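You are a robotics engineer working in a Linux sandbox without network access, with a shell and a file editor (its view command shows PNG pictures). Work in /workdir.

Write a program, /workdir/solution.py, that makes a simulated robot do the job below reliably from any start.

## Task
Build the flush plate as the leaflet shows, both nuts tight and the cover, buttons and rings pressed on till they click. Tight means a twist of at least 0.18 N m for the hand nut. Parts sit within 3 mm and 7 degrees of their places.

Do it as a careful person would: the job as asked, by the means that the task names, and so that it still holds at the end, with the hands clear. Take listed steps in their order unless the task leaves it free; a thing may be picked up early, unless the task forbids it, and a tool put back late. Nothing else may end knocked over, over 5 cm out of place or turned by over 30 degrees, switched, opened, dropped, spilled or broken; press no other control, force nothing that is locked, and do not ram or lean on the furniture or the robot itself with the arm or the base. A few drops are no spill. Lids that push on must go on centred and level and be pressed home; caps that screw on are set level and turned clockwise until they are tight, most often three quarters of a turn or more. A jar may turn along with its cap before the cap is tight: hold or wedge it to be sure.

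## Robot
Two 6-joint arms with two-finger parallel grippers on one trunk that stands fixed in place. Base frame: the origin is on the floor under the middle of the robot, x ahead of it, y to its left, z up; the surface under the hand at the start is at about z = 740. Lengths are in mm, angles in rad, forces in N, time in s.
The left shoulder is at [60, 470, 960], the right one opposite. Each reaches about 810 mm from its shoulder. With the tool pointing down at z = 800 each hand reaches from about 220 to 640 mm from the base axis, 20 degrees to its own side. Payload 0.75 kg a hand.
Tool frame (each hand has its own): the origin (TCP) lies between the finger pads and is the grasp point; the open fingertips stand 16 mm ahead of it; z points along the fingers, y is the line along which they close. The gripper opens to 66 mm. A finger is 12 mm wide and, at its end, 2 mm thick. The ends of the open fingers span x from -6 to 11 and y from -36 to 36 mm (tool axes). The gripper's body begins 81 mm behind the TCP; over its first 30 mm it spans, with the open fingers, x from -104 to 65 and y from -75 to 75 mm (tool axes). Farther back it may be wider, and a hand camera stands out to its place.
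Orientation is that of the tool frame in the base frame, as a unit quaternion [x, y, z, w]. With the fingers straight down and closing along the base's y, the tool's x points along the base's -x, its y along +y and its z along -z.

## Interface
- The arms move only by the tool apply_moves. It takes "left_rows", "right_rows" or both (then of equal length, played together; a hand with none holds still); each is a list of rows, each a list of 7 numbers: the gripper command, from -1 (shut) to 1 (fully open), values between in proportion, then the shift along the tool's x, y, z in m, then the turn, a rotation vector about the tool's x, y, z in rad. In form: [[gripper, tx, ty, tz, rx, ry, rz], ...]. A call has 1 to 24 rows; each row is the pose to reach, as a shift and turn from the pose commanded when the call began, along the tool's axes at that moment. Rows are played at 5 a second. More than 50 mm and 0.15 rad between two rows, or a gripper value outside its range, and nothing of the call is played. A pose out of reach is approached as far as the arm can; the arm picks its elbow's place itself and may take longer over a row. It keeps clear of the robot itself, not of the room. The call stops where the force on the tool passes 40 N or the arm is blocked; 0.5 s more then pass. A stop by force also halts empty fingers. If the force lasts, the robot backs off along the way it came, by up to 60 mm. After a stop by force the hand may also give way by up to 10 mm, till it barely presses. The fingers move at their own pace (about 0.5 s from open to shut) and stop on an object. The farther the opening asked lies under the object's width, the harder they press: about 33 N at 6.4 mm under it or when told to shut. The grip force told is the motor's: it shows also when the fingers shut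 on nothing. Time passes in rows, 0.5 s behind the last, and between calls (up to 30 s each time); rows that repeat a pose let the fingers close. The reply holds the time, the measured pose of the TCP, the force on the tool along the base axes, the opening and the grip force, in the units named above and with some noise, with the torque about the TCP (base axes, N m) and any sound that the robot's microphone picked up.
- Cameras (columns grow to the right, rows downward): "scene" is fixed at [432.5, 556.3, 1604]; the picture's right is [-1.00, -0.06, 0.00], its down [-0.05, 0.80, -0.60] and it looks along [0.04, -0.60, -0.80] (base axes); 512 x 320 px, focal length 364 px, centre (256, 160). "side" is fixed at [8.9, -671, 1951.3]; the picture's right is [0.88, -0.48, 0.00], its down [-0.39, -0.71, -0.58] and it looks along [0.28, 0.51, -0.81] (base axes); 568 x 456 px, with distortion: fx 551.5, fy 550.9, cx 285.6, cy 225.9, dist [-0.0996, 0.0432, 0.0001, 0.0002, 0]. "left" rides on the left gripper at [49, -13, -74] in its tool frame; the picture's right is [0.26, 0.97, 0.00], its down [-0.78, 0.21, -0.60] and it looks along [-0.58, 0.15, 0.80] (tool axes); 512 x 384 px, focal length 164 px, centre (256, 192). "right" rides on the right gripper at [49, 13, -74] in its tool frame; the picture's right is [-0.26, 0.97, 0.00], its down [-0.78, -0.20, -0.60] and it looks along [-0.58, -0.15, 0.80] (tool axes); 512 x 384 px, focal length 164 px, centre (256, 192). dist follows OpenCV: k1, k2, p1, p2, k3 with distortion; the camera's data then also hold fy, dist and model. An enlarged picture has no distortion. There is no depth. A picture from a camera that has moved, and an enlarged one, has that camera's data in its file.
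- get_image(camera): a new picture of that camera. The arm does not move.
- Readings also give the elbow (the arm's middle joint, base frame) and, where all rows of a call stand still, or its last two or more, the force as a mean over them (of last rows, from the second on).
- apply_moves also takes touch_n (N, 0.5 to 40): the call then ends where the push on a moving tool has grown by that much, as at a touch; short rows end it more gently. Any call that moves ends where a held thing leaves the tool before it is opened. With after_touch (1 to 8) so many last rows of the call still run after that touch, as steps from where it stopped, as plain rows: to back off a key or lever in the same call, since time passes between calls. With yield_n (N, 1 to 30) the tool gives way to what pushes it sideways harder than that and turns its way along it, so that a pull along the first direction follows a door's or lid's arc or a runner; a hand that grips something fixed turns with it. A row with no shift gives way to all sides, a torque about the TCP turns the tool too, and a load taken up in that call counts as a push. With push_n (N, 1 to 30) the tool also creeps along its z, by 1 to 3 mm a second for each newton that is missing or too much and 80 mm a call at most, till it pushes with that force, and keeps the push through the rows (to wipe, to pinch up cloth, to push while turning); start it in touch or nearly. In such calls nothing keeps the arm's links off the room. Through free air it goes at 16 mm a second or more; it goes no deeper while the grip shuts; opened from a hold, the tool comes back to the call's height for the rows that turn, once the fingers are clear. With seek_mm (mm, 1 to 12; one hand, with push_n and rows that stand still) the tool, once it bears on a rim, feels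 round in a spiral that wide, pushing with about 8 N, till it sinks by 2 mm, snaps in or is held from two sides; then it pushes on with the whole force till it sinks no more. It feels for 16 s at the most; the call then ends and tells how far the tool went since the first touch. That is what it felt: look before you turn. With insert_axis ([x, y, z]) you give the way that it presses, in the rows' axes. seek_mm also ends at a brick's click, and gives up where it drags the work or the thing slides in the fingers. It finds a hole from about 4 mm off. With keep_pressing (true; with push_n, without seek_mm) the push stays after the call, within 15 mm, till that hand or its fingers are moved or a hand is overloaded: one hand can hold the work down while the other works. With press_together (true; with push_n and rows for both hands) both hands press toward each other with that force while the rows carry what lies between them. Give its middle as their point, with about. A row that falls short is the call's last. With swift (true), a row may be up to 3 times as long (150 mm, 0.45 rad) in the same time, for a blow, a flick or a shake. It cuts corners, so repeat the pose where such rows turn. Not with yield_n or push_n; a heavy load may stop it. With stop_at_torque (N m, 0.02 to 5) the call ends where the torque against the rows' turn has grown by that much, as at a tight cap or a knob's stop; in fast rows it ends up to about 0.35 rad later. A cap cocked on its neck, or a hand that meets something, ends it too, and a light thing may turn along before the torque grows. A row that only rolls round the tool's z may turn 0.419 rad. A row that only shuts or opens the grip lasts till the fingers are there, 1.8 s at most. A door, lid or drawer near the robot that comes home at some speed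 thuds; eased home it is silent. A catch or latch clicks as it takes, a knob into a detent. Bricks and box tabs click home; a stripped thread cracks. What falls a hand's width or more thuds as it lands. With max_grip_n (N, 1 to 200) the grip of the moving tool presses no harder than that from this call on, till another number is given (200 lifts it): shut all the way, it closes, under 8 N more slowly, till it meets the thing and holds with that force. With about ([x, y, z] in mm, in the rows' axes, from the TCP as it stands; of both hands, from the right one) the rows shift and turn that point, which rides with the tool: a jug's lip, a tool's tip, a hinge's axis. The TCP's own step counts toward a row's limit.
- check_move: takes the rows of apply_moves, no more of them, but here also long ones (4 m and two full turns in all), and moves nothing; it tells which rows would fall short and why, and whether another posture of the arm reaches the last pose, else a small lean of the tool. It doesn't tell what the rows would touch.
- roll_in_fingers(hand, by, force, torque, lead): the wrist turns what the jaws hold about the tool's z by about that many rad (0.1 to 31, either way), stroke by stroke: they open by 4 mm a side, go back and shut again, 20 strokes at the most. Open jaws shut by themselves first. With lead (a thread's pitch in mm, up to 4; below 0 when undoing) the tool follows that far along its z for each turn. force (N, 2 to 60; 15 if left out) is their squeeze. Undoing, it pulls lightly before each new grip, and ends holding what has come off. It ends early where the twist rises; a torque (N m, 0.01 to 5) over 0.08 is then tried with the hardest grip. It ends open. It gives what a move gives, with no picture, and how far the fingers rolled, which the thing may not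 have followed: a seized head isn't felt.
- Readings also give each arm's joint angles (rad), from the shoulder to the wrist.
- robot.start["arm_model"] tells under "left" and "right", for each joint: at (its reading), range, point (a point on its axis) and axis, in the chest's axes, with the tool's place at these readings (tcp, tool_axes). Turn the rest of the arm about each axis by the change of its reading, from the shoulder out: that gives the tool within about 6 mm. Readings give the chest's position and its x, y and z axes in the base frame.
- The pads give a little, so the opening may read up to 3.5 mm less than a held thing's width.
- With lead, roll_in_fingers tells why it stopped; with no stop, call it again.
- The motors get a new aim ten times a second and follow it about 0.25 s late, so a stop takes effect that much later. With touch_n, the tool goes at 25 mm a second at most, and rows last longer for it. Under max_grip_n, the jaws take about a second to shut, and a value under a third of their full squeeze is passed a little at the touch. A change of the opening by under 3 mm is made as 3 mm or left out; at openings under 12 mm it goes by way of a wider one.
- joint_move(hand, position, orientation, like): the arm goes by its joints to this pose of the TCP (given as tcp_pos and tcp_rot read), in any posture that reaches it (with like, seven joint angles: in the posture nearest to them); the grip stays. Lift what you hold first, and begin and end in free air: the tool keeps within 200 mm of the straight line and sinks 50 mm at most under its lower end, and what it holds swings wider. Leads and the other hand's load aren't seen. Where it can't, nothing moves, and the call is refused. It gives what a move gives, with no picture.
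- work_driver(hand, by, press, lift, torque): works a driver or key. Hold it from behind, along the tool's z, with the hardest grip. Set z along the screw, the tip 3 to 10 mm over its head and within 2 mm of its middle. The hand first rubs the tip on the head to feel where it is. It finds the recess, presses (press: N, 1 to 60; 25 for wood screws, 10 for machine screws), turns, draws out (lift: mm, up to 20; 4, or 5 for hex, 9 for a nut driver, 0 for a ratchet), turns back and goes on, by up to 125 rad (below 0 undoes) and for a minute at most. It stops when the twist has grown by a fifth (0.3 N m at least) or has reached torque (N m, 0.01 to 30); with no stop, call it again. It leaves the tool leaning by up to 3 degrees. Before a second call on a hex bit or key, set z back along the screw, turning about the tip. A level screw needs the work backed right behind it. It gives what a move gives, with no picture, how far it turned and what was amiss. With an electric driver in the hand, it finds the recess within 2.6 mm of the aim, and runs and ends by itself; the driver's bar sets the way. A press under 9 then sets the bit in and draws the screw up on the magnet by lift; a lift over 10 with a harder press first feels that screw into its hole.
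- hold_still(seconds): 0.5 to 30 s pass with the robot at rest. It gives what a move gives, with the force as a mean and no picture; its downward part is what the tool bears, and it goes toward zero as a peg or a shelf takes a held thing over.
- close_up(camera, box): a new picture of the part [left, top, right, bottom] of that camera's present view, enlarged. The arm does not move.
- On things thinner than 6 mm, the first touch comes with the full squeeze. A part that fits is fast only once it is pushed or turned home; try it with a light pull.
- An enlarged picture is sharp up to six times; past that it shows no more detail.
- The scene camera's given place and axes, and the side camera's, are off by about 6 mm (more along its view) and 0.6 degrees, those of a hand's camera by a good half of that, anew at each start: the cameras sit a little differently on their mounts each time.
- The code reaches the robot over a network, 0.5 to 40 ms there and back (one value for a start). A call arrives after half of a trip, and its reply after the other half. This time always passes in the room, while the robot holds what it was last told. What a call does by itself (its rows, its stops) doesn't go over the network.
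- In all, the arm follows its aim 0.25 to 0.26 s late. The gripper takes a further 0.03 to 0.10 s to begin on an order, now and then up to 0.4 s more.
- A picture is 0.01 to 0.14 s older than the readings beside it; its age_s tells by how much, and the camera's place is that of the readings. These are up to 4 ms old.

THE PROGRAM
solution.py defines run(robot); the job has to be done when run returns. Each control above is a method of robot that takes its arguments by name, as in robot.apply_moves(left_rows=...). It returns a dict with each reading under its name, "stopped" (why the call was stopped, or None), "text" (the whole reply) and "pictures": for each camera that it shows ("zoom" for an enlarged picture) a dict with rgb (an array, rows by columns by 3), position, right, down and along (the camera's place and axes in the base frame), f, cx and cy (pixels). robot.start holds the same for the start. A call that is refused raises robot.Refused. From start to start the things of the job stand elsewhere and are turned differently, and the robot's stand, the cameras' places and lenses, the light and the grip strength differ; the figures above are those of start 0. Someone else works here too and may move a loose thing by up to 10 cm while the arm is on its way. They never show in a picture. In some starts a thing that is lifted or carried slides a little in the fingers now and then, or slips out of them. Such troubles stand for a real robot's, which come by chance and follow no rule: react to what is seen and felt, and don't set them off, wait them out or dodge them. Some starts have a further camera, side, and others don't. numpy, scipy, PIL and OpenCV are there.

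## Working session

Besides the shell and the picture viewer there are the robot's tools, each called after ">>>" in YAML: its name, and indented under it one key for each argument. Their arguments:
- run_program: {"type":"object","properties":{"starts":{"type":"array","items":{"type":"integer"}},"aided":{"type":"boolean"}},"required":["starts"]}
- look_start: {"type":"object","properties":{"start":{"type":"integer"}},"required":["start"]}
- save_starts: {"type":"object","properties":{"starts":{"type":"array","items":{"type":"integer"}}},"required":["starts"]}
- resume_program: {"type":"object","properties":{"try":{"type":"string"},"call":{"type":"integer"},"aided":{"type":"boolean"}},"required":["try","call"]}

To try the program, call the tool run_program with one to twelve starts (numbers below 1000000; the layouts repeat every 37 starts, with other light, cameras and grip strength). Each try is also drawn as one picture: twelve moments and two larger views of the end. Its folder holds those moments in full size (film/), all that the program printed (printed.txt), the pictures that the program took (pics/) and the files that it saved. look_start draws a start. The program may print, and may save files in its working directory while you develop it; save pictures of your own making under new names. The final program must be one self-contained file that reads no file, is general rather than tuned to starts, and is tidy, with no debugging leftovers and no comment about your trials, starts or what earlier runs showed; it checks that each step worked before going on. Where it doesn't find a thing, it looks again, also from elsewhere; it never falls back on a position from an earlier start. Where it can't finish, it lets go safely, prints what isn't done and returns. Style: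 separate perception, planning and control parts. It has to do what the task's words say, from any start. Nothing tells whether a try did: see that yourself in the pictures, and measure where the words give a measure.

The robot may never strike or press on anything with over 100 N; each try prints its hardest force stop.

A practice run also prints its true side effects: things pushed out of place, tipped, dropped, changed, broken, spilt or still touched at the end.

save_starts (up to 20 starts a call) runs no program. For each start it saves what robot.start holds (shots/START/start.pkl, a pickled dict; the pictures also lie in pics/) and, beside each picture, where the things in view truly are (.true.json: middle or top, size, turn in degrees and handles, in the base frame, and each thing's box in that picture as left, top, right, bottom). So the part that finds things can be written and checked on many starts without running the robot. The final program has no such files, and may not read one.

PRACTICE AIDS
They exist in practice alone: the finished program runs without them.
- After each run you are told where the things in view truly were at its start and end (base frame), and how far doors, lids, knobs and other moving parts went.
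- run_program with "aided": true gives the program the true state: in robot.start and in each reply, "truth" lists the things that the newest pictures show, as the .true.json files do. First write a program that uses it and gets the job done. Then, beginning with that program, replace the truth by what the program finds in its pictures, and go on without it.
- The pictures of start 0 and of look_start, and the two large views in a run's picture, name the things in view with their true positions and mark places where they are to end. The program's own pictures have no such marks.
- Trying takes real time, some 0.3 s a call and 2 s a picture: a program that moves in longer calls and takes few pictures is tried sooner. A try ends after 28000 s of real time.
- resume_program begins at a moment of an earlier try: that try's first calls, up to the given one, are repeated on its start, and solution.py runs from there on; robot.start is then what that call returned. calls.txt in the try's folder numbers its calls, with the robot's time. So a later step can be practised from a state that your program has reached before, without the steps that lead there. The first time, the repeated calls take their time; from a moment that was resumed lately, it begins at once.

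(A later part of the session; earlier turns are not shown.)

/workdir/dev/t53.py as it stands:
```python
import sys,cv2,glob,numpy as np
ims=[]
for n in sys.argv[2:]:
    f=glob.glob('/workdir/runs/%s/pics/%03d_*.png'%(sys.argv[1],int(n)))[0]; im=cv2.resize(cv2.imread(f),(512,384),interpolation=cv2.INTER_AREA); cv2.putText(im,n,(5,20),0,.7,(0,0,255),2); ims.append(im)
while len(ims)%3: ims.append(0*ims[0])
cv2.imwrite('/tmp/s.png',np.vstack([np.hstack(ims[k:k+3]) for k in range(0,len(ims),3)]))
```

```bash
cd /workdir; cat src/h_job.py
```

```text
# What each arm's camera looks at to survey the work place: x, y, its distance and the tool's lean.
VIEWS = ([(-100, 70, 300, 0.0), (-60, 20, 230, 0.3), (20, 230, 250, 0.25), (-120, 290, 280, 0.0)],
         [(-100, -70, 300, 0.0), (-60, -20, 230, 0.3), (-20, -220, 250, 0.25), (-120, -340, 280, 0.0)])
TWIST, LEAST_TWIST = 0.28, 0.21  # N m at which a nut is left: as a rule, and where the pads slip before that
NUT_SQUEEZE = 31.0  # at which the pads slip round a nut before its thread can suffer
NUT_OPENING = 2 * NUT.radius + 15


class Builder:
    """The skills that build the flush plate."""

    def __init__(self, robot):
        self.robot, self.scene = robot, Scene()
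        self.arms = [Arm(robot, side) for side in ('left', 'right')]
        self.troubles = (Trouble, robot.Refused, np.linalg.LinAlgError)

    # ----- Moving about and looking -----

    def travel(self, arm, goal):
        for other in self.arms:
            if other is not arm:
                self.park(other)
        arm.parked = False
        self.move(arm, goal)

    def park(self, arm):
        if not arm.parked:
            self.move(arm, parking_pose(arm))
            arm.parked = True

    def move(self, arm, goal):
        if not arm.aim_known:
            arm.fix_aim()
        points = tool_points(max(arm.gap, arm.opening))
        if arm.load:
            points = np.vstack([points, arm.load.corners(arm.hold)])
        if not arm.follow(route(arm.calibration, arm.pose, goal, points, self.scene.obstacles()), rest=1):
            raise Trouble('the %s arm did not get through: %s' % (arm.side, arm.stopped))

    def look(self, arm, *details, close=False):
        """Takes a picture and enlargements round sets of points, and places the camera by them."""
        pictures = [arm.snap()] + [arm.snap(points) for points in details]
        self.scene.locate(arm, pictures, close)
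        return [self.scene.prepare(arm, picture) for picture in pictures]

    def see_part(self, arm, part, shift=(3, 3, 0.7), tilt=0.002, close=False):
        """Measures where a part lies, and loses it if it is not about where it was believed to be."""
        pictures = self.look(arm, part.corners(), close=close)
        match = self.scene.match_part(pictures[1:], part, shift, tilt)
        if match.share < 0.42:
            part.lose()
            raise Trouble('the %s is not where it was expected' % part.name)
        part.pose = match.moved(part.pose)
        return pictures

    def see_load(self, arm, slide, target=None, nearer=0.0):
        """Measures how the load lies in the fingers, and where the assembly is below it. The load
        may be known to be nearer to the camera than it looks."""
        self.check_load(arm)
        details = [arm.load.corners(arm.pose @ arm.hold)]
        hides_plate = arm.load.kind is COVER and norm(details[0].mean(0)[:2]) < 40
        if target is not None:
            details.append(box_points(target[:3, 3] - (60, 60, 0), target[:3, 3] + (60, 60, 5), 200))
        picture = arm.snap(details[0]) if hides_plate else self.look(arm, *details, close=target is not None)[1]
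        seen = self.scene.match_load(arm, [picture], slide).moved(arm.pose @ arm.hold)
        arm.hold = inv(arm.pose) @ shifted(seen, nearer * unit(picture.pose[:3, 3] - seen[:3, 3]))
        if hides_plate:
            self.watch(arm)

    def watch(self, arm):
        """The other hand looks from the side at a load and at the assembly under it."""
        other = next(other for other in self.arms if other is not arm)
        hand = self.scene.hand(arm) + [Body(hand_shape(), arm.pose)]
        if other.parked:
            other.parked, other.opening = False, other.OPEN
            spot = (0, 50 * np.sign(other.link.shoulder[1]), 30)
            self.move(other, view_pose(other, spot, self.scene.obstacles() + hand, 290))
        pictures = [other.snap(), other.snap(box_points((*-COVER_HALF, 0), (*COVER_HALF, 90), 999))]
        for picture in pictures:
            picture.screens = hand
        self.scene.locate(other, pictures, close=hand[1].pose[2, 3] > POST_TOP)
        pictures[1].screens = self.scene.hand(other)
        self.scene.locate_by_load(arm, pictures[1:])

    @staticmethod
    def check_load(arm):
        if arm.gap < 4:
            raise Trouble('the %s slipped out of the fingers' % arm.load.name)

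    # ----- Finding the parts -----

    def get_bearings(self):
        """Finds the board roughly in the scene camera, and each hand camera's mount by its fingers."""
        start = self.robot.start['pictures']
        place = find_board(Picture(start['scene']), self.scene.fixed)
        for arm in self.arms:
            picture = Picture(start[arm.side])
            picture.pose = arm.told_mount
            match = Match([picture], [Body(fingers_shape(arm.gap))], spread(3, 0.007), arm.told_mount[:3, 3])
            arm.calibration = Calibration(arm.link, place, inv(match.moved(np.eye(4))) @ arm.told_mount,
                                          match.cov_after + spread(0.1, 0.001))
        self.arms[1].parked = True

    def survey(self, aside):
        pictures = []
        for arm, views in sorted(zip(self.arms, VIEWS), key=lambda pair: pair[0].parked):
            for x, y, distance, lean in views:
                arm.opening = arm.OPEN
                self.travel(arm, view_pose(arm, (x, y, 0), self.scene.obstacles(), distance, lean, aside))
                picture = arm.mosaic()
                self.scene.locate(arm, [picture])
                pictures += [self.scene.prepare(arm, picture)] if arm.calibration.sights else []
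        return pictures

    def look_closer(self, spot, size):
        """Enlarged pictures of a spot from three sides."""
        arm = min(self.arms, key=lambda arm: norm(put(arm.calibration.base, arm.link.shoulder) - spot))
        pictures = []
        for aside, lean in ((-0.7, 0.3), (0, -0.1), (0.7, 0.3)):
            arm.opening = arm.OPEN
            self.travel(arm, view_pose(arm, spot, self.scene.obstacles(), 130 + size, lean, aside))
            pictures += self.look(arm, box_points(spot - size, spot + size, 999))[1:]
        return pictures

    def seek(self, part, pictures, thorough):
        """Looks for a part in pictures, and more closely where it is in doubt or may have toppled."""
        kind, search = part.kind, self.scene.search
        found = search(pictures, kind)
        if found and found[0][0] > SURE and part.last_seen is None:
            part.pose = found[0][1]
            return
        if not thorough:
            return
        fallen = [] if found and found[0][0] > SURE else search(pictures, kind, toppled=True)
        for spot in spots_to_check(part, found, fallen):
            part.sought_at.append(spot)
            closer, region = self.look_closer(spot, kind.radius + 35), spot[:2] + np.array([[-30], [30]])
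            found = sum((search(closer, kind, toppled, region, heaped=True) for toppled in (False, True)), [])
            found += [self.scene.evidence(closer, kind, pose, self.scene.things())
                      for pose in (part.last_seen, part.at(part.rest)) if pose is not None]
            evidence, pose = max(found, key=lambda one: one[0] or 0)
            if (evidence or 0) > SURE:
                part.pose, part.last_seen = pose, None
                return

    def take_stock(self, wanted):
        """Surveys the work place, from other sides again if need be, until a part is found."""
        for aside in (0, 0.5, -0.5):
            pictures = self.survey(aside)
            self.scene.review(pictures)
            for thorough in (False, True):
                for part in sorted(self.scene.parts, key=lambda part: -part.kind.radius):
                    if part.pose is None and pictures:
                        self.seek(part, pictures, thorough)
            if wanted.pose is not None:
                return
        raise Lost('the %s is nowhere to be seen' % wanted.name)

    # ----- Fine moves -----

    def line_up(self, arm, goal, point, hover, tolerance=0.8):
        """Brings a point of the tool over its goal."""
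        for k in range(5):
            height, error = arm.miss(goal, point)
            if norm(error[:2]) < tolerance and abs(error[5]) < tolerance * 0.01 and 0 < height < hover + 5:
                break
            drop = 0 if 2 < height < hover + 3 else height - hover
            arm.trim(goal, point, drop, gain=0.6 if k else 0.9)

    def lower(self, arm, goal, point, straight=0.0, limit=6.0):
        """Goes down to a goal, the last part of the way straight, unless the tool bears on
        something before. Gives the height that is left."""
        aim = min(straight, arm.miss(goal, point)[0])
        for k in range(20):
            height = arm.miss(goal, point)[0]
            if height < 1.3 or (k and arm.force[2] > limit):
                break
            drop = np.clip(0.7 * height, min(height - 0.3, 2), max(5, 0.7 * (height - straight)))
            onward = max(0, aim - height + drop) if height < straight - 0.5 else 0
            arm.trim(raised(goal, aim), point, drop, 0.6, onward)
            aim -= onward
        return arm.miss(goal, point)[0]

    def sink(self, arm, goal, point, depth):
        """Lowers the load by a depth to its goal, and feels round for the way in where it catches.
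        A ring can catch too near to its goal for the height to tell."""
        height, unsure = self.lower(arm, goal, point, depth, limit=5), arm.load.kind in RINGS
        for width in (1.5, 2.2, 3.0):
            if height < 1.5 and not unsure:
                break
            unsure = unsure and height > 4
            arm.rub(raised(goal, height), point, width)
            if arm.miss(goal, point)[0] < height - 1:
                height = self.lower(arm, goal, point, depth)
        arm.ease()

    # ----- Taking and setting down -----

    def take(self, part, move):
        arm, grip, kind = move.arm, move.grip, part.kind
        tool_in_part, toppled = inv(part.pose) @ move.take, tilt_of(part.pose) > 0.05
        clear = part.corners()[:, 2].max() - put(move.take, tool_points(grip.opening))[:, 2].min()
        arm.opening = grip.opening
        self.travel(arm, raised(move.take, clear + 22))
        pictures = self.see_part(arm, part, *((2, 0.05) if toppled else ()))
        self.scene.review(pictures[:1], 200)
        tool = part.pose @ tool_in_part
        arm.go(raised(tool, clear + 7), pace=6)
        self.line_up(arm, raised(tool, clear), PINCH, 4, 1.5)
        if self.lower(arm, tool, PINCH, clear) > 4:
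            arm.go(raised(arm.pose, 25), pace=8)
            raise Trouble('the fingers do not get round the ' + part.name)
        arm.set_gap(0, max_grip_n=200)
        arm.load, arm.hold, part.pose = part, squeezed(kind, inv(arm.pose) @ part.pose, tool_in_part), None
        if abs(arm.gap - grip.width + 1) > 4:
            self.release(arm)
            raise Trouble('the fingers got no proper hold of the ' + part.name)
        arm.go(raised(arm.pose, 25), pace=8)
        self.see_load(arm, 1.5)

    def choose_target(self, arm, place):
        """The place, turned as suits the arm and raised as far as the fingertips need."""
        for height in (0, 1.5, 3, 5, 8):
            tools = spun(arm.load.kind, raised(place, height), inv(arm.hold))
            tool = best_tool(arm.calibration, tools, arm.gap + 8, self.scene.obstacles())[1]
            if tool is not None:
                return tool @ arm.hold
        raise Trouble('the place for the %s is out of reach as it is held' % arm.load.name)

    def tool_for(self, arm, target, height):
        """The pose of a tool, which is near to it already, that has the load at a height over a target."""
        rotation = target[:3, :3]
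        if arm.load.kind.round:
            now = arm.pose @ arm.hold
            rotation = turn(turn_between(now[:3, 2], target[:3, 2])) @ now[:3, :3]
        tool = frame((*target[:2, 3], height), rotation) @ inv(arm.hold)
        turned = norm(step_between(arm.pose, tool)[3:])
        if turned > 0.3 or turned > 0.12 and best_tool(arm.calibration, [raised(tool, 5)], arm.gap,
                                                       self.scene.obstacles())[1] is None:
            raise Trouble('the %s has turned in the fingers' % arm.load.name)
        return tool

    def insert(self, arm):
        """Puts the load on what takes it."""
        part = arm.load
        target = self.choose_target(arm, part.at(part.rest))
        depth, nearer = part.entry - target[2, 3], 0.0
        over = raised(target, depth) @ inv(arm.hold)
        self.travel(arm, raised(over, 29))
        self.see_load(arm, 0.7)
        arm.go(self.tool_for(arm, target, part.entry + 14), pace=6)
        for attempt in range(5):
            self.line_up(arm, self.tool_for(arm, target, part.entry), arm.hold[:3, 3], 8, 2)
            self.see_load(arm, 0.7, part.at(part.entry), nearer)
            goal, point = self.tool_for(arm, target, part.entry), arm.hold[:3, 3]
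            self.line_up(arm, goal, point, 5)
            self.sink(arm, raised(goal, -depth), point, depth)
            self.see_load(arm, 1.5, nearer=nearer)
            reached = arm.pose @ arm.hold
            if part.lines_up(reached, target[2, 3] + part.leeway + (attempt - 1) / 2, 0.05 + 0.02 * attempt):
                self.release(arm)
                part.pose = part.at(part.rest) if part.kind.round else part.pose
                self.see_part(arm, part, (2, 2, 3), 0.04)
                return
            if part.kind is SPRING and abs(part.entry - reached[2, 3]) < 6:
                # Coils show their distance poorly; standing on the rod, the spring's height tells it.
                nearer += np.clip(2 * (part.entry - reached[2, 3]), -2.5, 2.5)
            # Drawn back askew, a part would jam and pull along what it is on.
            squared = self.tool_for(arm, target, reached[2, 3] + 2)
            arm.go(squared, raised(squared, max(0, part.entry + 4 - reached[2, 3])), pace=5)
        raise Trouble('the %s does not go in' % part.name)

    def set_down(self, arm, place):
        """Sets the load on a free place."""
        part, target = arm.load, self.choose_target(arm, place)
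        self.travel(arm, raised(target, 45) @ inv(arm.hold))
        self.see_load(arm, 0.7)
        goal, point = self.tool_for(arm, target, target[2, 3]), arm.hold[:3, 3]
        arm.go(raised(goal, 20), pace=6)
        self.line_up(arm, raised(goal, 12), point, 4, 1.5)
        self.lower(arm, raised(goal, -0.5), point, 12, limit=5)
        self.check_load(arm)
        arm.ease()
        self.release(arm)
        if tilt_of(place) > 0.05:
            part.lose()
        else:
            part.pose = level(*part.pose[:2, 3], place[2, 3], yaw_of(part.pose))
            self.see_part(arm, part)

    def release(self, arm):
        part = arm.load
        arm.load, part.pose = None, arm.pose @ arm.hold
        arm.set_gap(arm.gap + 10)
        arm.go(raised(arm.pose, 40), pace=8)

    def bring(self, part):
        """Puts a part in its place, or on the way there where no arm can well do it in one move."""
        twins = [twin for twin in self.scene.lying if twin.kind is part.kind and not twin.seated]
        target, plans = part.at(part.rest + 2), []
        for planner, fair_cost in ((plan_direct, 4), (plan_relay, np.inf), (plan_righting, np.inf)):
            plans += [(move, twin, planner) for twin in twins for source in part.kind.readings(twin.pose)
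                      if (move := planner(self.arms, part.kind, source, target, self.scene.obstacles(twin)))]
            if any(plan[0].cost < fair_cost for plan in plans):
                break
        else:
            part.lose()
            raise Trouble('no hand can take the %s as it seems to lie' % part.name)
        move, twin, planner = min(plans, key=lambda plan: plan[0].cost)
        twin.pose, part.pose = part.pose, move.source
        self.take(part, move)
        if planner is plan_direct:
            self.insert(move.arm)
        else:
            self.set_down(move.arm, move.place)

    def secure(self):
        """Moves away from the board's front edge what a jolt could tip over it and off the counter."""
        for part in self.scene.lying:
            margin = put(part.pose, part.kind.middle)[0] - BOARD[0, 0]
            if margin < 1 + part.kind.height / 8 and not part.secured:
                part.secured = True
                if move := plan_aside(self.arms, part.kind, part.pose, self.scene.obstacles(part)):
                    self.take(part, move)
                    self.set_down(move.arm, move.place)

    # ----- Fastening -----

    def stroke(self, arm, tools, back, twist):
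        """Turns a nut along tool poses, from where the hand stands, and goes back along others."""
        start = tools[0]
        offset = (put(arm.pose, PINCH) - put(start, PINCH)).clip(-3, 3)
        onto = inv(start) @ shifted(start, offset - start[:3, 1] * (offset @ start[:3, 1]))
        arm.follow([arm.calibration.joints(tool @ onto) for tool in tools[1:]], rest=2, opening=0, push=3,
                   max_grip_n=NUT_SQUEEZE, stop_at_torque=twist)
        if abs(arm.gap - 2 * NUT.radius) > 2.5:
            arm.opening = arm.gap + 6
            arm.go(raised(arm.pose, 30), pace=6)
            raise Trouble('the fingers came off the nut')
        tight = 'torque' in (arm.stopped or '')
        reached = np.argmax([tool[:3, 1] @ arm.pose[:3, 1] for tool in tools])
        arm.follow([arm.calibration.joints(tool) for tool in back[reached::-1]], rest=1, opening=NUT_OPENING)
        return reached * STROKE_STEP, tight

    def tighten(self, nut):
        """Runs a nut down its stud, stroke by stroke, until it twice stands the twist."""
        _, tools, arm = min(((*plan_strokes(arm, nut.seat, self.scene.obstacles(nut)), arm) for arm in self.arms),
                            key=lambda plan: plan[0])
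        if tools is None:
            raise Lost('no hand can turn the ' + nut.name)
        height, arm.opening, nut.tries = nut.proud, NUT_OPENING, nut.tries + 1
        self.travel(arm, raised(tools[0], height + 34))
        self.look(arm, nut.corners(), close=True)
        arm.go(raised(tools[0], height + 20), pace=6)
        self.line_up(arm, raised(tools[0], height + 12), PINCH, 4, 1.5)
        self.lower(arm, raised(tools[0], height + 1), PINCH, 11)
        turned, looked, idle, lift, stood, first = 0.0, 0.0, 0.0, 0.0, 0, height
        while stood < 2:
            start = raised(tools[0], height)
            lift -= 0.4 * arm.miss(start, PINCH)[0]
            there, back = [[raised(tool, height + extra) for tool in tools] for extra in (0, lift)]
            angle, tight = self.stroke(arm, there, back, LEAST_TWIST if idle > 10 or nut.tries > 1 else TWIST)
            turned, height = turned + max(angle, 0.3), max(0, height - angle / (2 * np.pi))
            if tight or not angle or turned > looked + 2.8:
                self.see_part(arm, nut, (0.5, 0.5, 1), close=True)
                looked, height = turned, max(0, nut.proud)
            stood, idle = (stood + 1) * (tight and height < 1), (idle + angle) * (height < 1)
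            if turned > 2 * np.pi * (first - height + 4):
                raise Trouble('the %s does not get tight' % nut.name)
        arm.go(raised(arm.pose, 30), pace=6)

    @property
    def clicked(self):
        return any(arm.clicked for arm in self.arms)

    def hover(self, part, spot, gap):
        """Brings fingertips just over a spot on a part. Gives the arm, and the tool's pose on that spot."""
        arm, tool = plan_press(self.arms, spot, gap, self.scene.obstacles())
        if arm is None:
            raise Lost('no hand can press the ' + part.name)
        arm.opening = gap
        self.travel(arm, raised(tool, 28))
        self.look(arm, part.corners(), close=True)
        arm.go(raised(tool, 12), pace=6)
        self.line_up(arm, raised(tool, 2), TIP, 4, 1.2)
        return arm, tool

    def coax(self, ring):
        """Presses level a ring that has caught on the rim of its hole, and slides it in."""
        inward = unit(((ring.seat - ring.pose)[:3, 3] + 20 * ring.pose[:3, 2]) * (1, 1, 0))
        high_side = unit(-inward @ ring.pose[:3, :2]) * (ring.kind.radius - 3)
        arm, tool = self.hover(ring, put(ring.pose, (*high_side, ring.kind.height)), 0)
        self.lower(arm, tool, TIP, limit=3)
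        arm.bear([arm.calibration.joints(tool)] * 3, 5, TIP)
        drags = [turn(Z * 0.5 * np.sin(1.5 * k)) @ inward * 0.3 * k for k in range(14)]
        arm.bear([arm.q] * len(drags), 2.5, TIP, drags)
        arm.ease()
        arm.go(raised(arm.pose, 35), pace=8)
        arm.set_gap(44)
        self.see_part(arm, ring, (2, 2, 3), 0.08)

    def press(self, part):
        """Presses a part with the fingertips, harder and harder, until it clicks.

        A part that stands several such presses without a sound counts as home if it looks so."""
        gap = 2 * part.kind.radius - 8 if part.kind in RINGS else 0
        arm, tool = self.hover(part, part.pose[:3, 3] + Z * part.kind.height, gap)
        posture, part.tries = arm.calibration.joints(tool), part.tries + 1
        for force in range(4, 36, 4):
            if not arm.bear([posture] * 3, [force - 2, force, force], TIP) or self.clicked:
                break
        arm.bear([posture] * 3, [force / 2, 0, 0], TIP)
        arm.opening = max(gap, 44)
        arm.go(raised(arm.pose, 35), pace=8)
        self.see_part(arm, part, (1, 1, 1.5), 0.02)
        if not (part.in_place and (self.clicked or part.tries >= 3 and part.proud < 0.5)):
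            raise Trouble('the %s did not click home' % part.name)

    # ----- The job -----

    def persist(self, step, failure):
        """Does a step till it tells of success, and starts over from how things lie after a trouble."""
        for attempt in range(10):
            try:
                self.empty_hands()
                if step():
                    return
            except self.troubles as trouble:
                print('Trying again: %s.' % trouble)
        raise Lost(failure)

    def advance(self, part):
        """Takes a part on from where it is, and fastens it if it gets to its place. Tells whether it did."""
        if part.pose is None:
            self.take_stock(part)
        if not part.in_place:
            (self.coax if part.round_button(part.pose) else self.bring)(part)
        if part.in_place:
            if part.kind is NUT:
                self.secure()
                self.tighten(part)
            elif part.rest > part.seat[2, 3]:
                self.press(part)
            part.pose, part.seated = part.seat, True
        return part.seated

    def fit(self, part):
        for arm in self.arms:
            arm.clicked = False
        self.persist(partial(self.advance, part), 'the %s could not be fitted' % part.name)

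    def empty_hands(self):
        """Sets down what a hand still holds, and notes what it has dropped."""
        for arm in self.arms:
            if arm.load and arm.gap < 4:
                arm.load.last_seen, arm.load = arm.pose @ arm.hold, None
            elif (ring := arm.load) and ring.round_button(arm.pose @ arm.hold):
                self.release(arm)
                self.see_part(arm, ring, (2, 2, 3), 0.08)
            elif arm.load:
                self.set_down(arm, plan_rest(arm, self.scene.obstacles()))

    def inspect(self, parts):
        """Looks over fitted parts from three sides, and loses those that do not show in their places."""
        pictures = self.look_closer(Z * 25, 65)
        for part in parts:
            evidence = self.scene.evidence(pictures, part.kind, part.pose, self.scene.things(part))[0]
            if evidence is not None and evidence < DOUBTFUL:
                part.lose()
        return True

    def assemble(self, parts):
        """Fits parts in their order, looks them over, and fits again what has come off."""
        for part in parts:
            self.fit(part)
        self.persist(partial(self.inspect, parts), 'the work could not be looked over')
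        for part in parts:
            if not part.seated:
                self.fit(part)

    def build(self):
        self.get_bearings()
        hidden = [part.kind for part in self.scene.parts].index(COVER)
        try:
            self.assemble(self.scene.parts[:hidden])
            self.assemble(self.scene.parts[hidden:])
            print('The flush plate is built.')
        except Lost as reason:
            print('Not done: %s. Still to fit: %s.'
                  % (reason, ', '.join(part.name for part in self.scene.parts if not part.seated)))
        for step in [self.empty_hands] * 2 + [partial(self.park, arm) for arm in self.arms] * 2:
            try:
                step()
            except self.troubles as trouble:
                print('While clearing up: %s.' % trouble)


def run(robot):
    Builder(robot).build()
```

```bash
cd /workdir/dev; python t53.py 056_start322 557 559 564 565 577 582 583 587 588 598 599 602; ls ../runs/056_start322/pics | sed -n '555,615p' | tr '\n' ' '; cat ../src/f_arm.py
```

```text
780_right.json 780_right.png 781_zoom.json 781_zoom.png 786_left.json 786_left.png 787_zoom.json 787_zoom.png 800_left.json 800_left.png 801_zoom.json 801_zoom.png 804_left.json 804_left.png 805_zoom.json 805_zoom.png 806_zoom.json 806_zoom.png 807_zoom.json 807_zoom.png 808_zoom.json 808_zoom.png 810_left.json 810_left.png 811_zoom.json 811_zoom.png 812_zoom.json 812_zoom.png 813_zoom.json 813_zoom.png 814_zoom.json 814_zoom.png 816_left.json 816_left.png 817_zoom.json 817_zoom.png 818_zoom.json 818_zoom.png 819_zoom.json 819_zoom.png 820_zoom.json 820_zoom.png 822_left.json 822_left.png 823_zoom.json 823_zoom.png 824_zoom.json 824_zoom.png 825_zoom.json 825_zoom.png 826_zoom.json 826_zoom.png 829_right.json 829_right.png 830_zoom.json 830_zoom.png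 831_zoom.json 831_zoom.png 832_zoom.json 832_zoom.png 833_zoom.json 

# ======================================================================================
# Control
# ======================================================================================

class Trouble(Exception):
    """A step did not work, but may work when it is tried again."""


class Lost(Exception):
    """The job cannot be finished."""


class Arm:
    """One arm with its hand and camera. Poses are true poses of the tool in the work frame."""

    STEP = np.array([0.5, 0.5, 0.8, 1.2, 1.2, 1.5]) / 1000  # the least turn that is worth an order
    STIFFNESS = np.array([43, 265, 227, 78, 37, 10.4]) * 1000  # N mm per rad
    OPEN = 66.0

    def __init__(self, robot, side):
        self.robot, self.side, start = robot, side, robot.start
        model, chest = start['arm_model'][side], np.round(np.array(start['chest position']) / 5) * 5
        self.link = Linkage(model, chest)
        tool = self.link.forward(self.link.inverse(frame(model['tcp'] + chest, np.transpose(model['tool_axes']))))
        self.blank = Picture(start['pictures'][side])
        self.told_mount = inv(tool) @ self.blank.told
        self.clicked, self.wood, self.opening = False, None, self.OPEN
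        self._read(start)
        self._guess_aim(1)
        self.calibration, self.load, self.hold, self.parked = None, None, None, False

    def _read(self, reply):
        side = self.side
        told = frame(reply[side + '_tcp_pos'], Rotation.from_quat(reply[side + '_tcp_rot']).as_matrix())
        self.angles = [float(angle) for angle in reply[side + '_joint angles']]
        self.q = self.link.fuse(told, self.angles)
        self.force, self.gap = np.array(reply[side + '_force']), reply[side + '_finger_gap']
        self.stopped, self.fell_short = reply.get('stopped'), any('out of reach' in key for key in reply)
        self.clicked |= 'snap' in (reply.get('heard') or '')

    def _guess_aim(self, borne):
        """Takes the arm to be ordered to where it stands, with a share of its weight borne by the motors."""
        self.order, self.slack = self.q - borne * self.sag(self.q), (1 - borne) * self.sag(self.q)
        self.aim, self.aim_known = self.link.forward(self.order), False

    @property
    def pose(self):
        return self.calibration.tool(self.q)

    def sag(self, q):
        """How far each joint gives under the arm's weight."""
        return np.array([0, 0.043 * self.link.overhang(q), 7.6, 0, 1, 0]) / 1000

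    def play(self, q):
        """How far each joint's order leads before it moves."""
        return np.array([2, 3.2 + 0.0246 * self.link.overhang(q), 3.5, 2, 1.5, 2.5]) / 1000

    def fix_aim(self):
        """Rows count from the pose last ordered, which the start and a stop leave unknown. This orders
        the arm outright to where it stands, in free air."""
        self._guess_aim(1)
        with suppress(self.robot.Refused):
            self._read(self.robot.joint_move(hand=self.side, position=self.aim[:3, 3].tolist(), like=self.angles,
                                             orientation=Rotation.from_matrix(self.aim[:3, :3]).as_quat().tolist()))
            self.aim_known = not self.stopped

    def send(self, orders, **options):
        """Plays joint orders, a row each or more. Tells whether they ran to their end."""
        orders = np.clip(orders, self.link.low + 0.01, self.link.high - 0.01)
        poses, last, grip = [], self.aim, min(1, 2 * self.opening / self.OPEN - 1)
        for order in orders:
            step = step_between(last, self.link.forward(order))
            count = int(max(norm(step[:3]) / 48, norm(step[3:]) / 0.145)) + 1
            poses += [nudged(last, step * (k + 1) / count) for k in range(count)]
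            last = poses[-1]
        for first in range(0, len(poses), 24):
            steps = [inv(self.aim) @ pose for pose in poses[first:first + 24]]
            rows = [[float(v) for v in (grip, *step[:3, 3] / 1000, *turn_of(step[:3, :3]))] for step in steps]
            self._read(self.robot.apply_moves(**{self.side + '_rows': rows}, **options))
            self.aim, self.order = poses[first + len(rows) - 1], orders[-1]
            if self.stopped:
                self._guess_aim(0.6)
                return False
        return True

    def follow(self, postures, rest=0, opening=None, afresh=True, push=0.0, **options):
        """Goes through joint postures, and takes up each joint's play where it turns round.

        With an opening, the fingers move first. With a push, they press down on what they hold.
        Unless it starts afresh, the orders keep what they lead the joints by."""
        start, first, play, orders = self.q, self.order + self.sag(self.q), self.play(self.q), []
        if afresh:
            self.slack = np.clip(first - start, -play, play)
            first = start + self.slack
        if opening is not None:
            self.opening, orders = opening, [self.order]
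        at, order, slack = start, first + self.lean(-push * Z, PINCH), self.slack
        for posture in postures:
            moves = np.abs(posture - at) > self.STEP
            taut = np.where(moves, np.sign(posture - at) * self.play(posture), slack)
            order = order + moves * (posture - at) + taut - slack
            at, slack = np.where(moves, posture, at), taut
            orders.append(order - self.sag(at))
        if not self.send(orders + orders[-1:] * rest, **options):
            return False
        felt = np.clip(self.slack + (self.order + self.sag(at) - first) - (self.q - start), -play, play)
        self.slack = np.where(np.abs(at - start) > 0.015, slack, felt)
        return True

    def postures(self, goals, pace):
        """Postures along straight lines through the goals, about `pace` mm apart."""
        last, postures = self.pose, []
        for goal in goals:
            step = step_between(last, goal)
            count = int(max(norm(step[:3]), 300 * norm(step[3:])) / pace) + 1
            postures += [self.calibration.joints(nudged(last, step * (k + 1) / count), 1) for k in range(count)]
            last = goal
        return postures

    def go(self, *goals, pace=28, **options):
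        return self.follow(self.postures(goals, pace), **options)

    def set_gap(self, opening, **options):
        self.opening = min(opening, self.OPEN)
        self.send([self.order] * 3, **options)

    def miss(self, goal, point=np.zeros(3)):
        """How far a point of the tool is above its goal, and the step that it would still be off
        if the shoulder alone, the least precise joint, took it to that height."""
        pose = self.pose
        at, error = put(pose, point), np.r_[put(goal, point) - put(pose, point), step_between(pose, goal)[3:]]
        arc = self.jacobian(at)[:, 1]
        return -error[2], error - arc * error[2] / arc[2]

    def jacobian(self, at):
        base = self.calibration.base
        true = self.q + self.calibration.values[4:10]
        return np.kron(np.eye(2), base[:3, :3]) @ self.link.jacobian(true, put(inv(base), at))

    def trim(self, goal, point, drop=0.0, gain=0.8, onward=0.0):
        """Corrects part of what the tool is off its goal, and lowers it along the shoulder's arc.
        The other joints also make up for a goal that sinks onward."""
        error, jacobian = self.miss(goal, point)[1], self.jacobian(put(self.pose, point))
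        posture = self.calibration.joints(goal, 1)
        if self.fell_short or norm(error[:3]) > 30 or ((posture < self.link.low) | (posture > self.link.high)).any():
            raise Trouble('the %s arm cannot reach its goal' % self.side)
        ahead = self.miss(raised(goal, -onward), point)[1] - error
        error[3:] -= np.clip(error[3:], (-0.008, -0.008, 0), (0.008, 0.008, 0))
        change = np.linalg.solve(jacobian, gain * error + ahead)
        change[1] -= drop / jacobian[2, 1]
        if drop >= 0 and -0.012 < change[1] < 0:
            change[1] = 0
        return self.follow([self.q + change / 2, self.q + change], afresh=False)

    def lean(self, force, point):
        """What the orders must lead by for a point of the tool to exert a force."""
        return force @ self.jacobian(put(self.pose, point))[:3] / self.STIFFNESS

    def bear(self, postures, push, point, drag=0.0):
        """Goes through postures while a point of the tool pushes down, and perhaps drags sideways."""
        self.slack = self.play(self.q) * (0, 1, 0, 0, 0, 0)
        lead = self.slack - self.sag(self.q) + self.lean(drag - np.outer(push, Z), point)
        return self.send(list(np.array(postures) + lead))

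    def ease(self):
        """Takes off any push, and stays where it is."""
        self.bear([self.q] * 2, 0, PINCH)

    def rub(self, goal, point, width):
        """Slides a point of the tool in a spiral round its goal, under a light push."""
        jacobian = self.jacobian(put(goal, point))
        across = unit(jacobian[:3, 0])  # the waist is soft, so friction takes more of this way
        rows, offsets = 18, []
        for k in range(rows):
            radius = width * min(1, (k + 2) / (rows - 4))
            offsets.append(np.cross(across, Z) * radius * np.cos(k) + across * (radius + 2.5) * np.sin(k))
        middle = self.calibration.joints(goal)
        return self.bear([middle + np.linalg.solve(jacobian, np.r_[offset, 0, 0, 0])
                          for offset in [0 * Z, *offsets, 0 * Z, 0 * Z]], 3, point)

    def snap(self, around=None):
        """A picture of the hand camera, or an enlarged one that holds the given points."""
        if around is None:
            return self._placed(self.robot.get_image(camera=self.side)['pictures'][self.side])
        wide = self.blank
        wide.pose = self.calibration.camera(self.q)
        pixels = np.clip(wide.project(around)[0], 0, wide.size)
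        half = wide.size / 2 * np.clip(((np.ptp(pixels, axis=0) + 12) / wide.size).max(), 1 / 6, 0.9)
        middle = np.clip((pixels.min(0) + pixels.max(0)) / 2, half, wide.size - half)
        return self._placed(self._enlarged(middle - half, middle + half))

    def mosaic(self):
        """The camera's whole view, put together from its enlarged quarters at one exposure."""
        whole, half = self.snap().rgb, self.blank.size // 2
        tiles = {(i, j): self._enlarged(half * (i, j), half * (i + 1, j + 1)) for i in (0, 1) for j in (0, 1)}
        for (i, j), tile in tiles.items():
            quarter = whole[j * half[1]:(j + 1) * half[1], i * half[0]:(i + 1) * half[0]]
            tiles[i, j] = dict(tile, rgb=tile['rgb'] * (quarter.mean((0, 1)) / tile['rgb'].mean((0, 1))))
        return self._placed(dict(tiles[0, 0], rgb=np.vstack([np.hstack([tiles[i, j]['rgb'] for i in (0, 1)])
                                                             for j in (0, 1)])))

    def _enlarged(self, low, high):
        return self.robot.close_up(camera=self.side, box=[int(round(v)) for v in (*low, *high)])['pictures']['zoom']

    def _placed(self, data):
        picture = Picture(data)
        self.q = self.link.inverse(picture.told @ inv(self.told_mount))
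        picture.pose = self.calibration.camera(self.q)
        return picture
```

View /tmp/s.png

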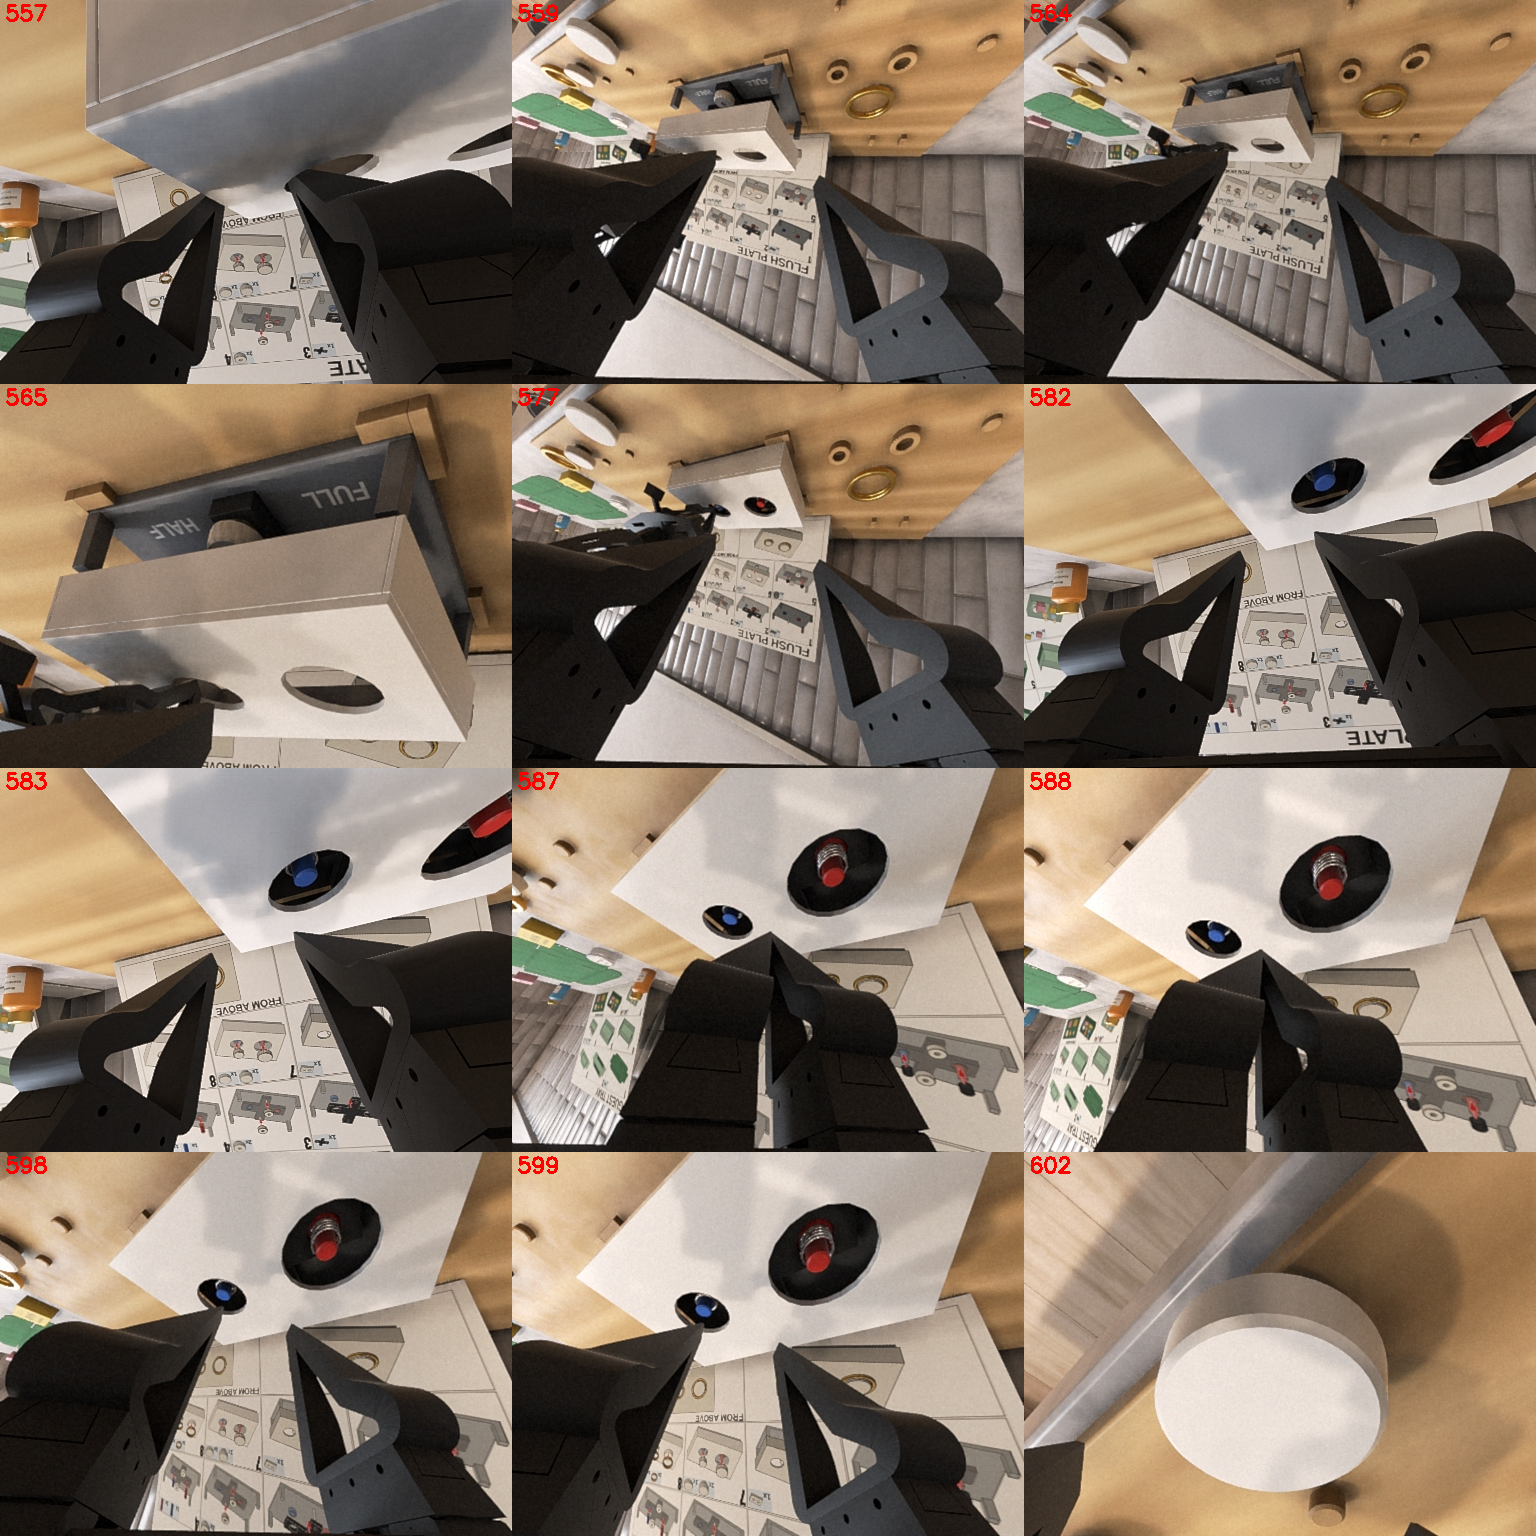

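```bash
cd /workdir/runs/056_start322; ls; sed -n '555,602p' calls.txt | cut -c1-260; cat printed.txt | head -30
```

```text
calls.txt
film
film.png
pics
printed.txt
solution.py
555 830.1 s apply_moves
556 831.1 s apply_moves
557 832.0 s apply_moves
558 832.9 s apply_moves
559 833.8 s apply_moves
560 835.1 s apply_moves
561 836.5 s apply_moves
562 836.5 s get_image
563 836.5 s close_up
564 839.4 s apply_moves
565 839.4 s get_image
566 839.4 s close_up
567 840.9 s apply_moves
568 841.8 s apply_moves
569 842.7 s apply_moves
570 842.7 s get_image
571 842.7 s close_up
572 842.8 s close_up
573 844.1 s apply_moves
574 845.1 s apply_moves
575 846.0 s apply_moves
576 846.9 s apply_moves
577 847.8 s apply_moves
578 848.7 s apply_moves
579 849.6 s apply_moves
580 850.6 s apply_moves
581 851.5 s apply_moves
582 851.5 s get_image
583 851.5 s close_up
584 853.6 s apply_moves
585 855.4 s apply_moves
586 855.4 s get_image
587 855.4 s close_up
588 857.3 s apply_moves
589 857.4 s get_image
590 857.4 s close_up
591 858.8 s apply_moves
592 859.7 s apply_moves
593 860.6 s apply_moves
594 861.7 s apply_moves
595 862.8 s apply_moves
596 864.4 s apply_moves
597 864.4 s get_image
598 864.4 s close_up
599 870.2 s apply_moves
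600 871.1 s apply_moves
601 876.5 s apply_moves
602 877.4 s apply_moves
Trying again: the small trim ring is not where it was expected.
The flush plate is built.
```

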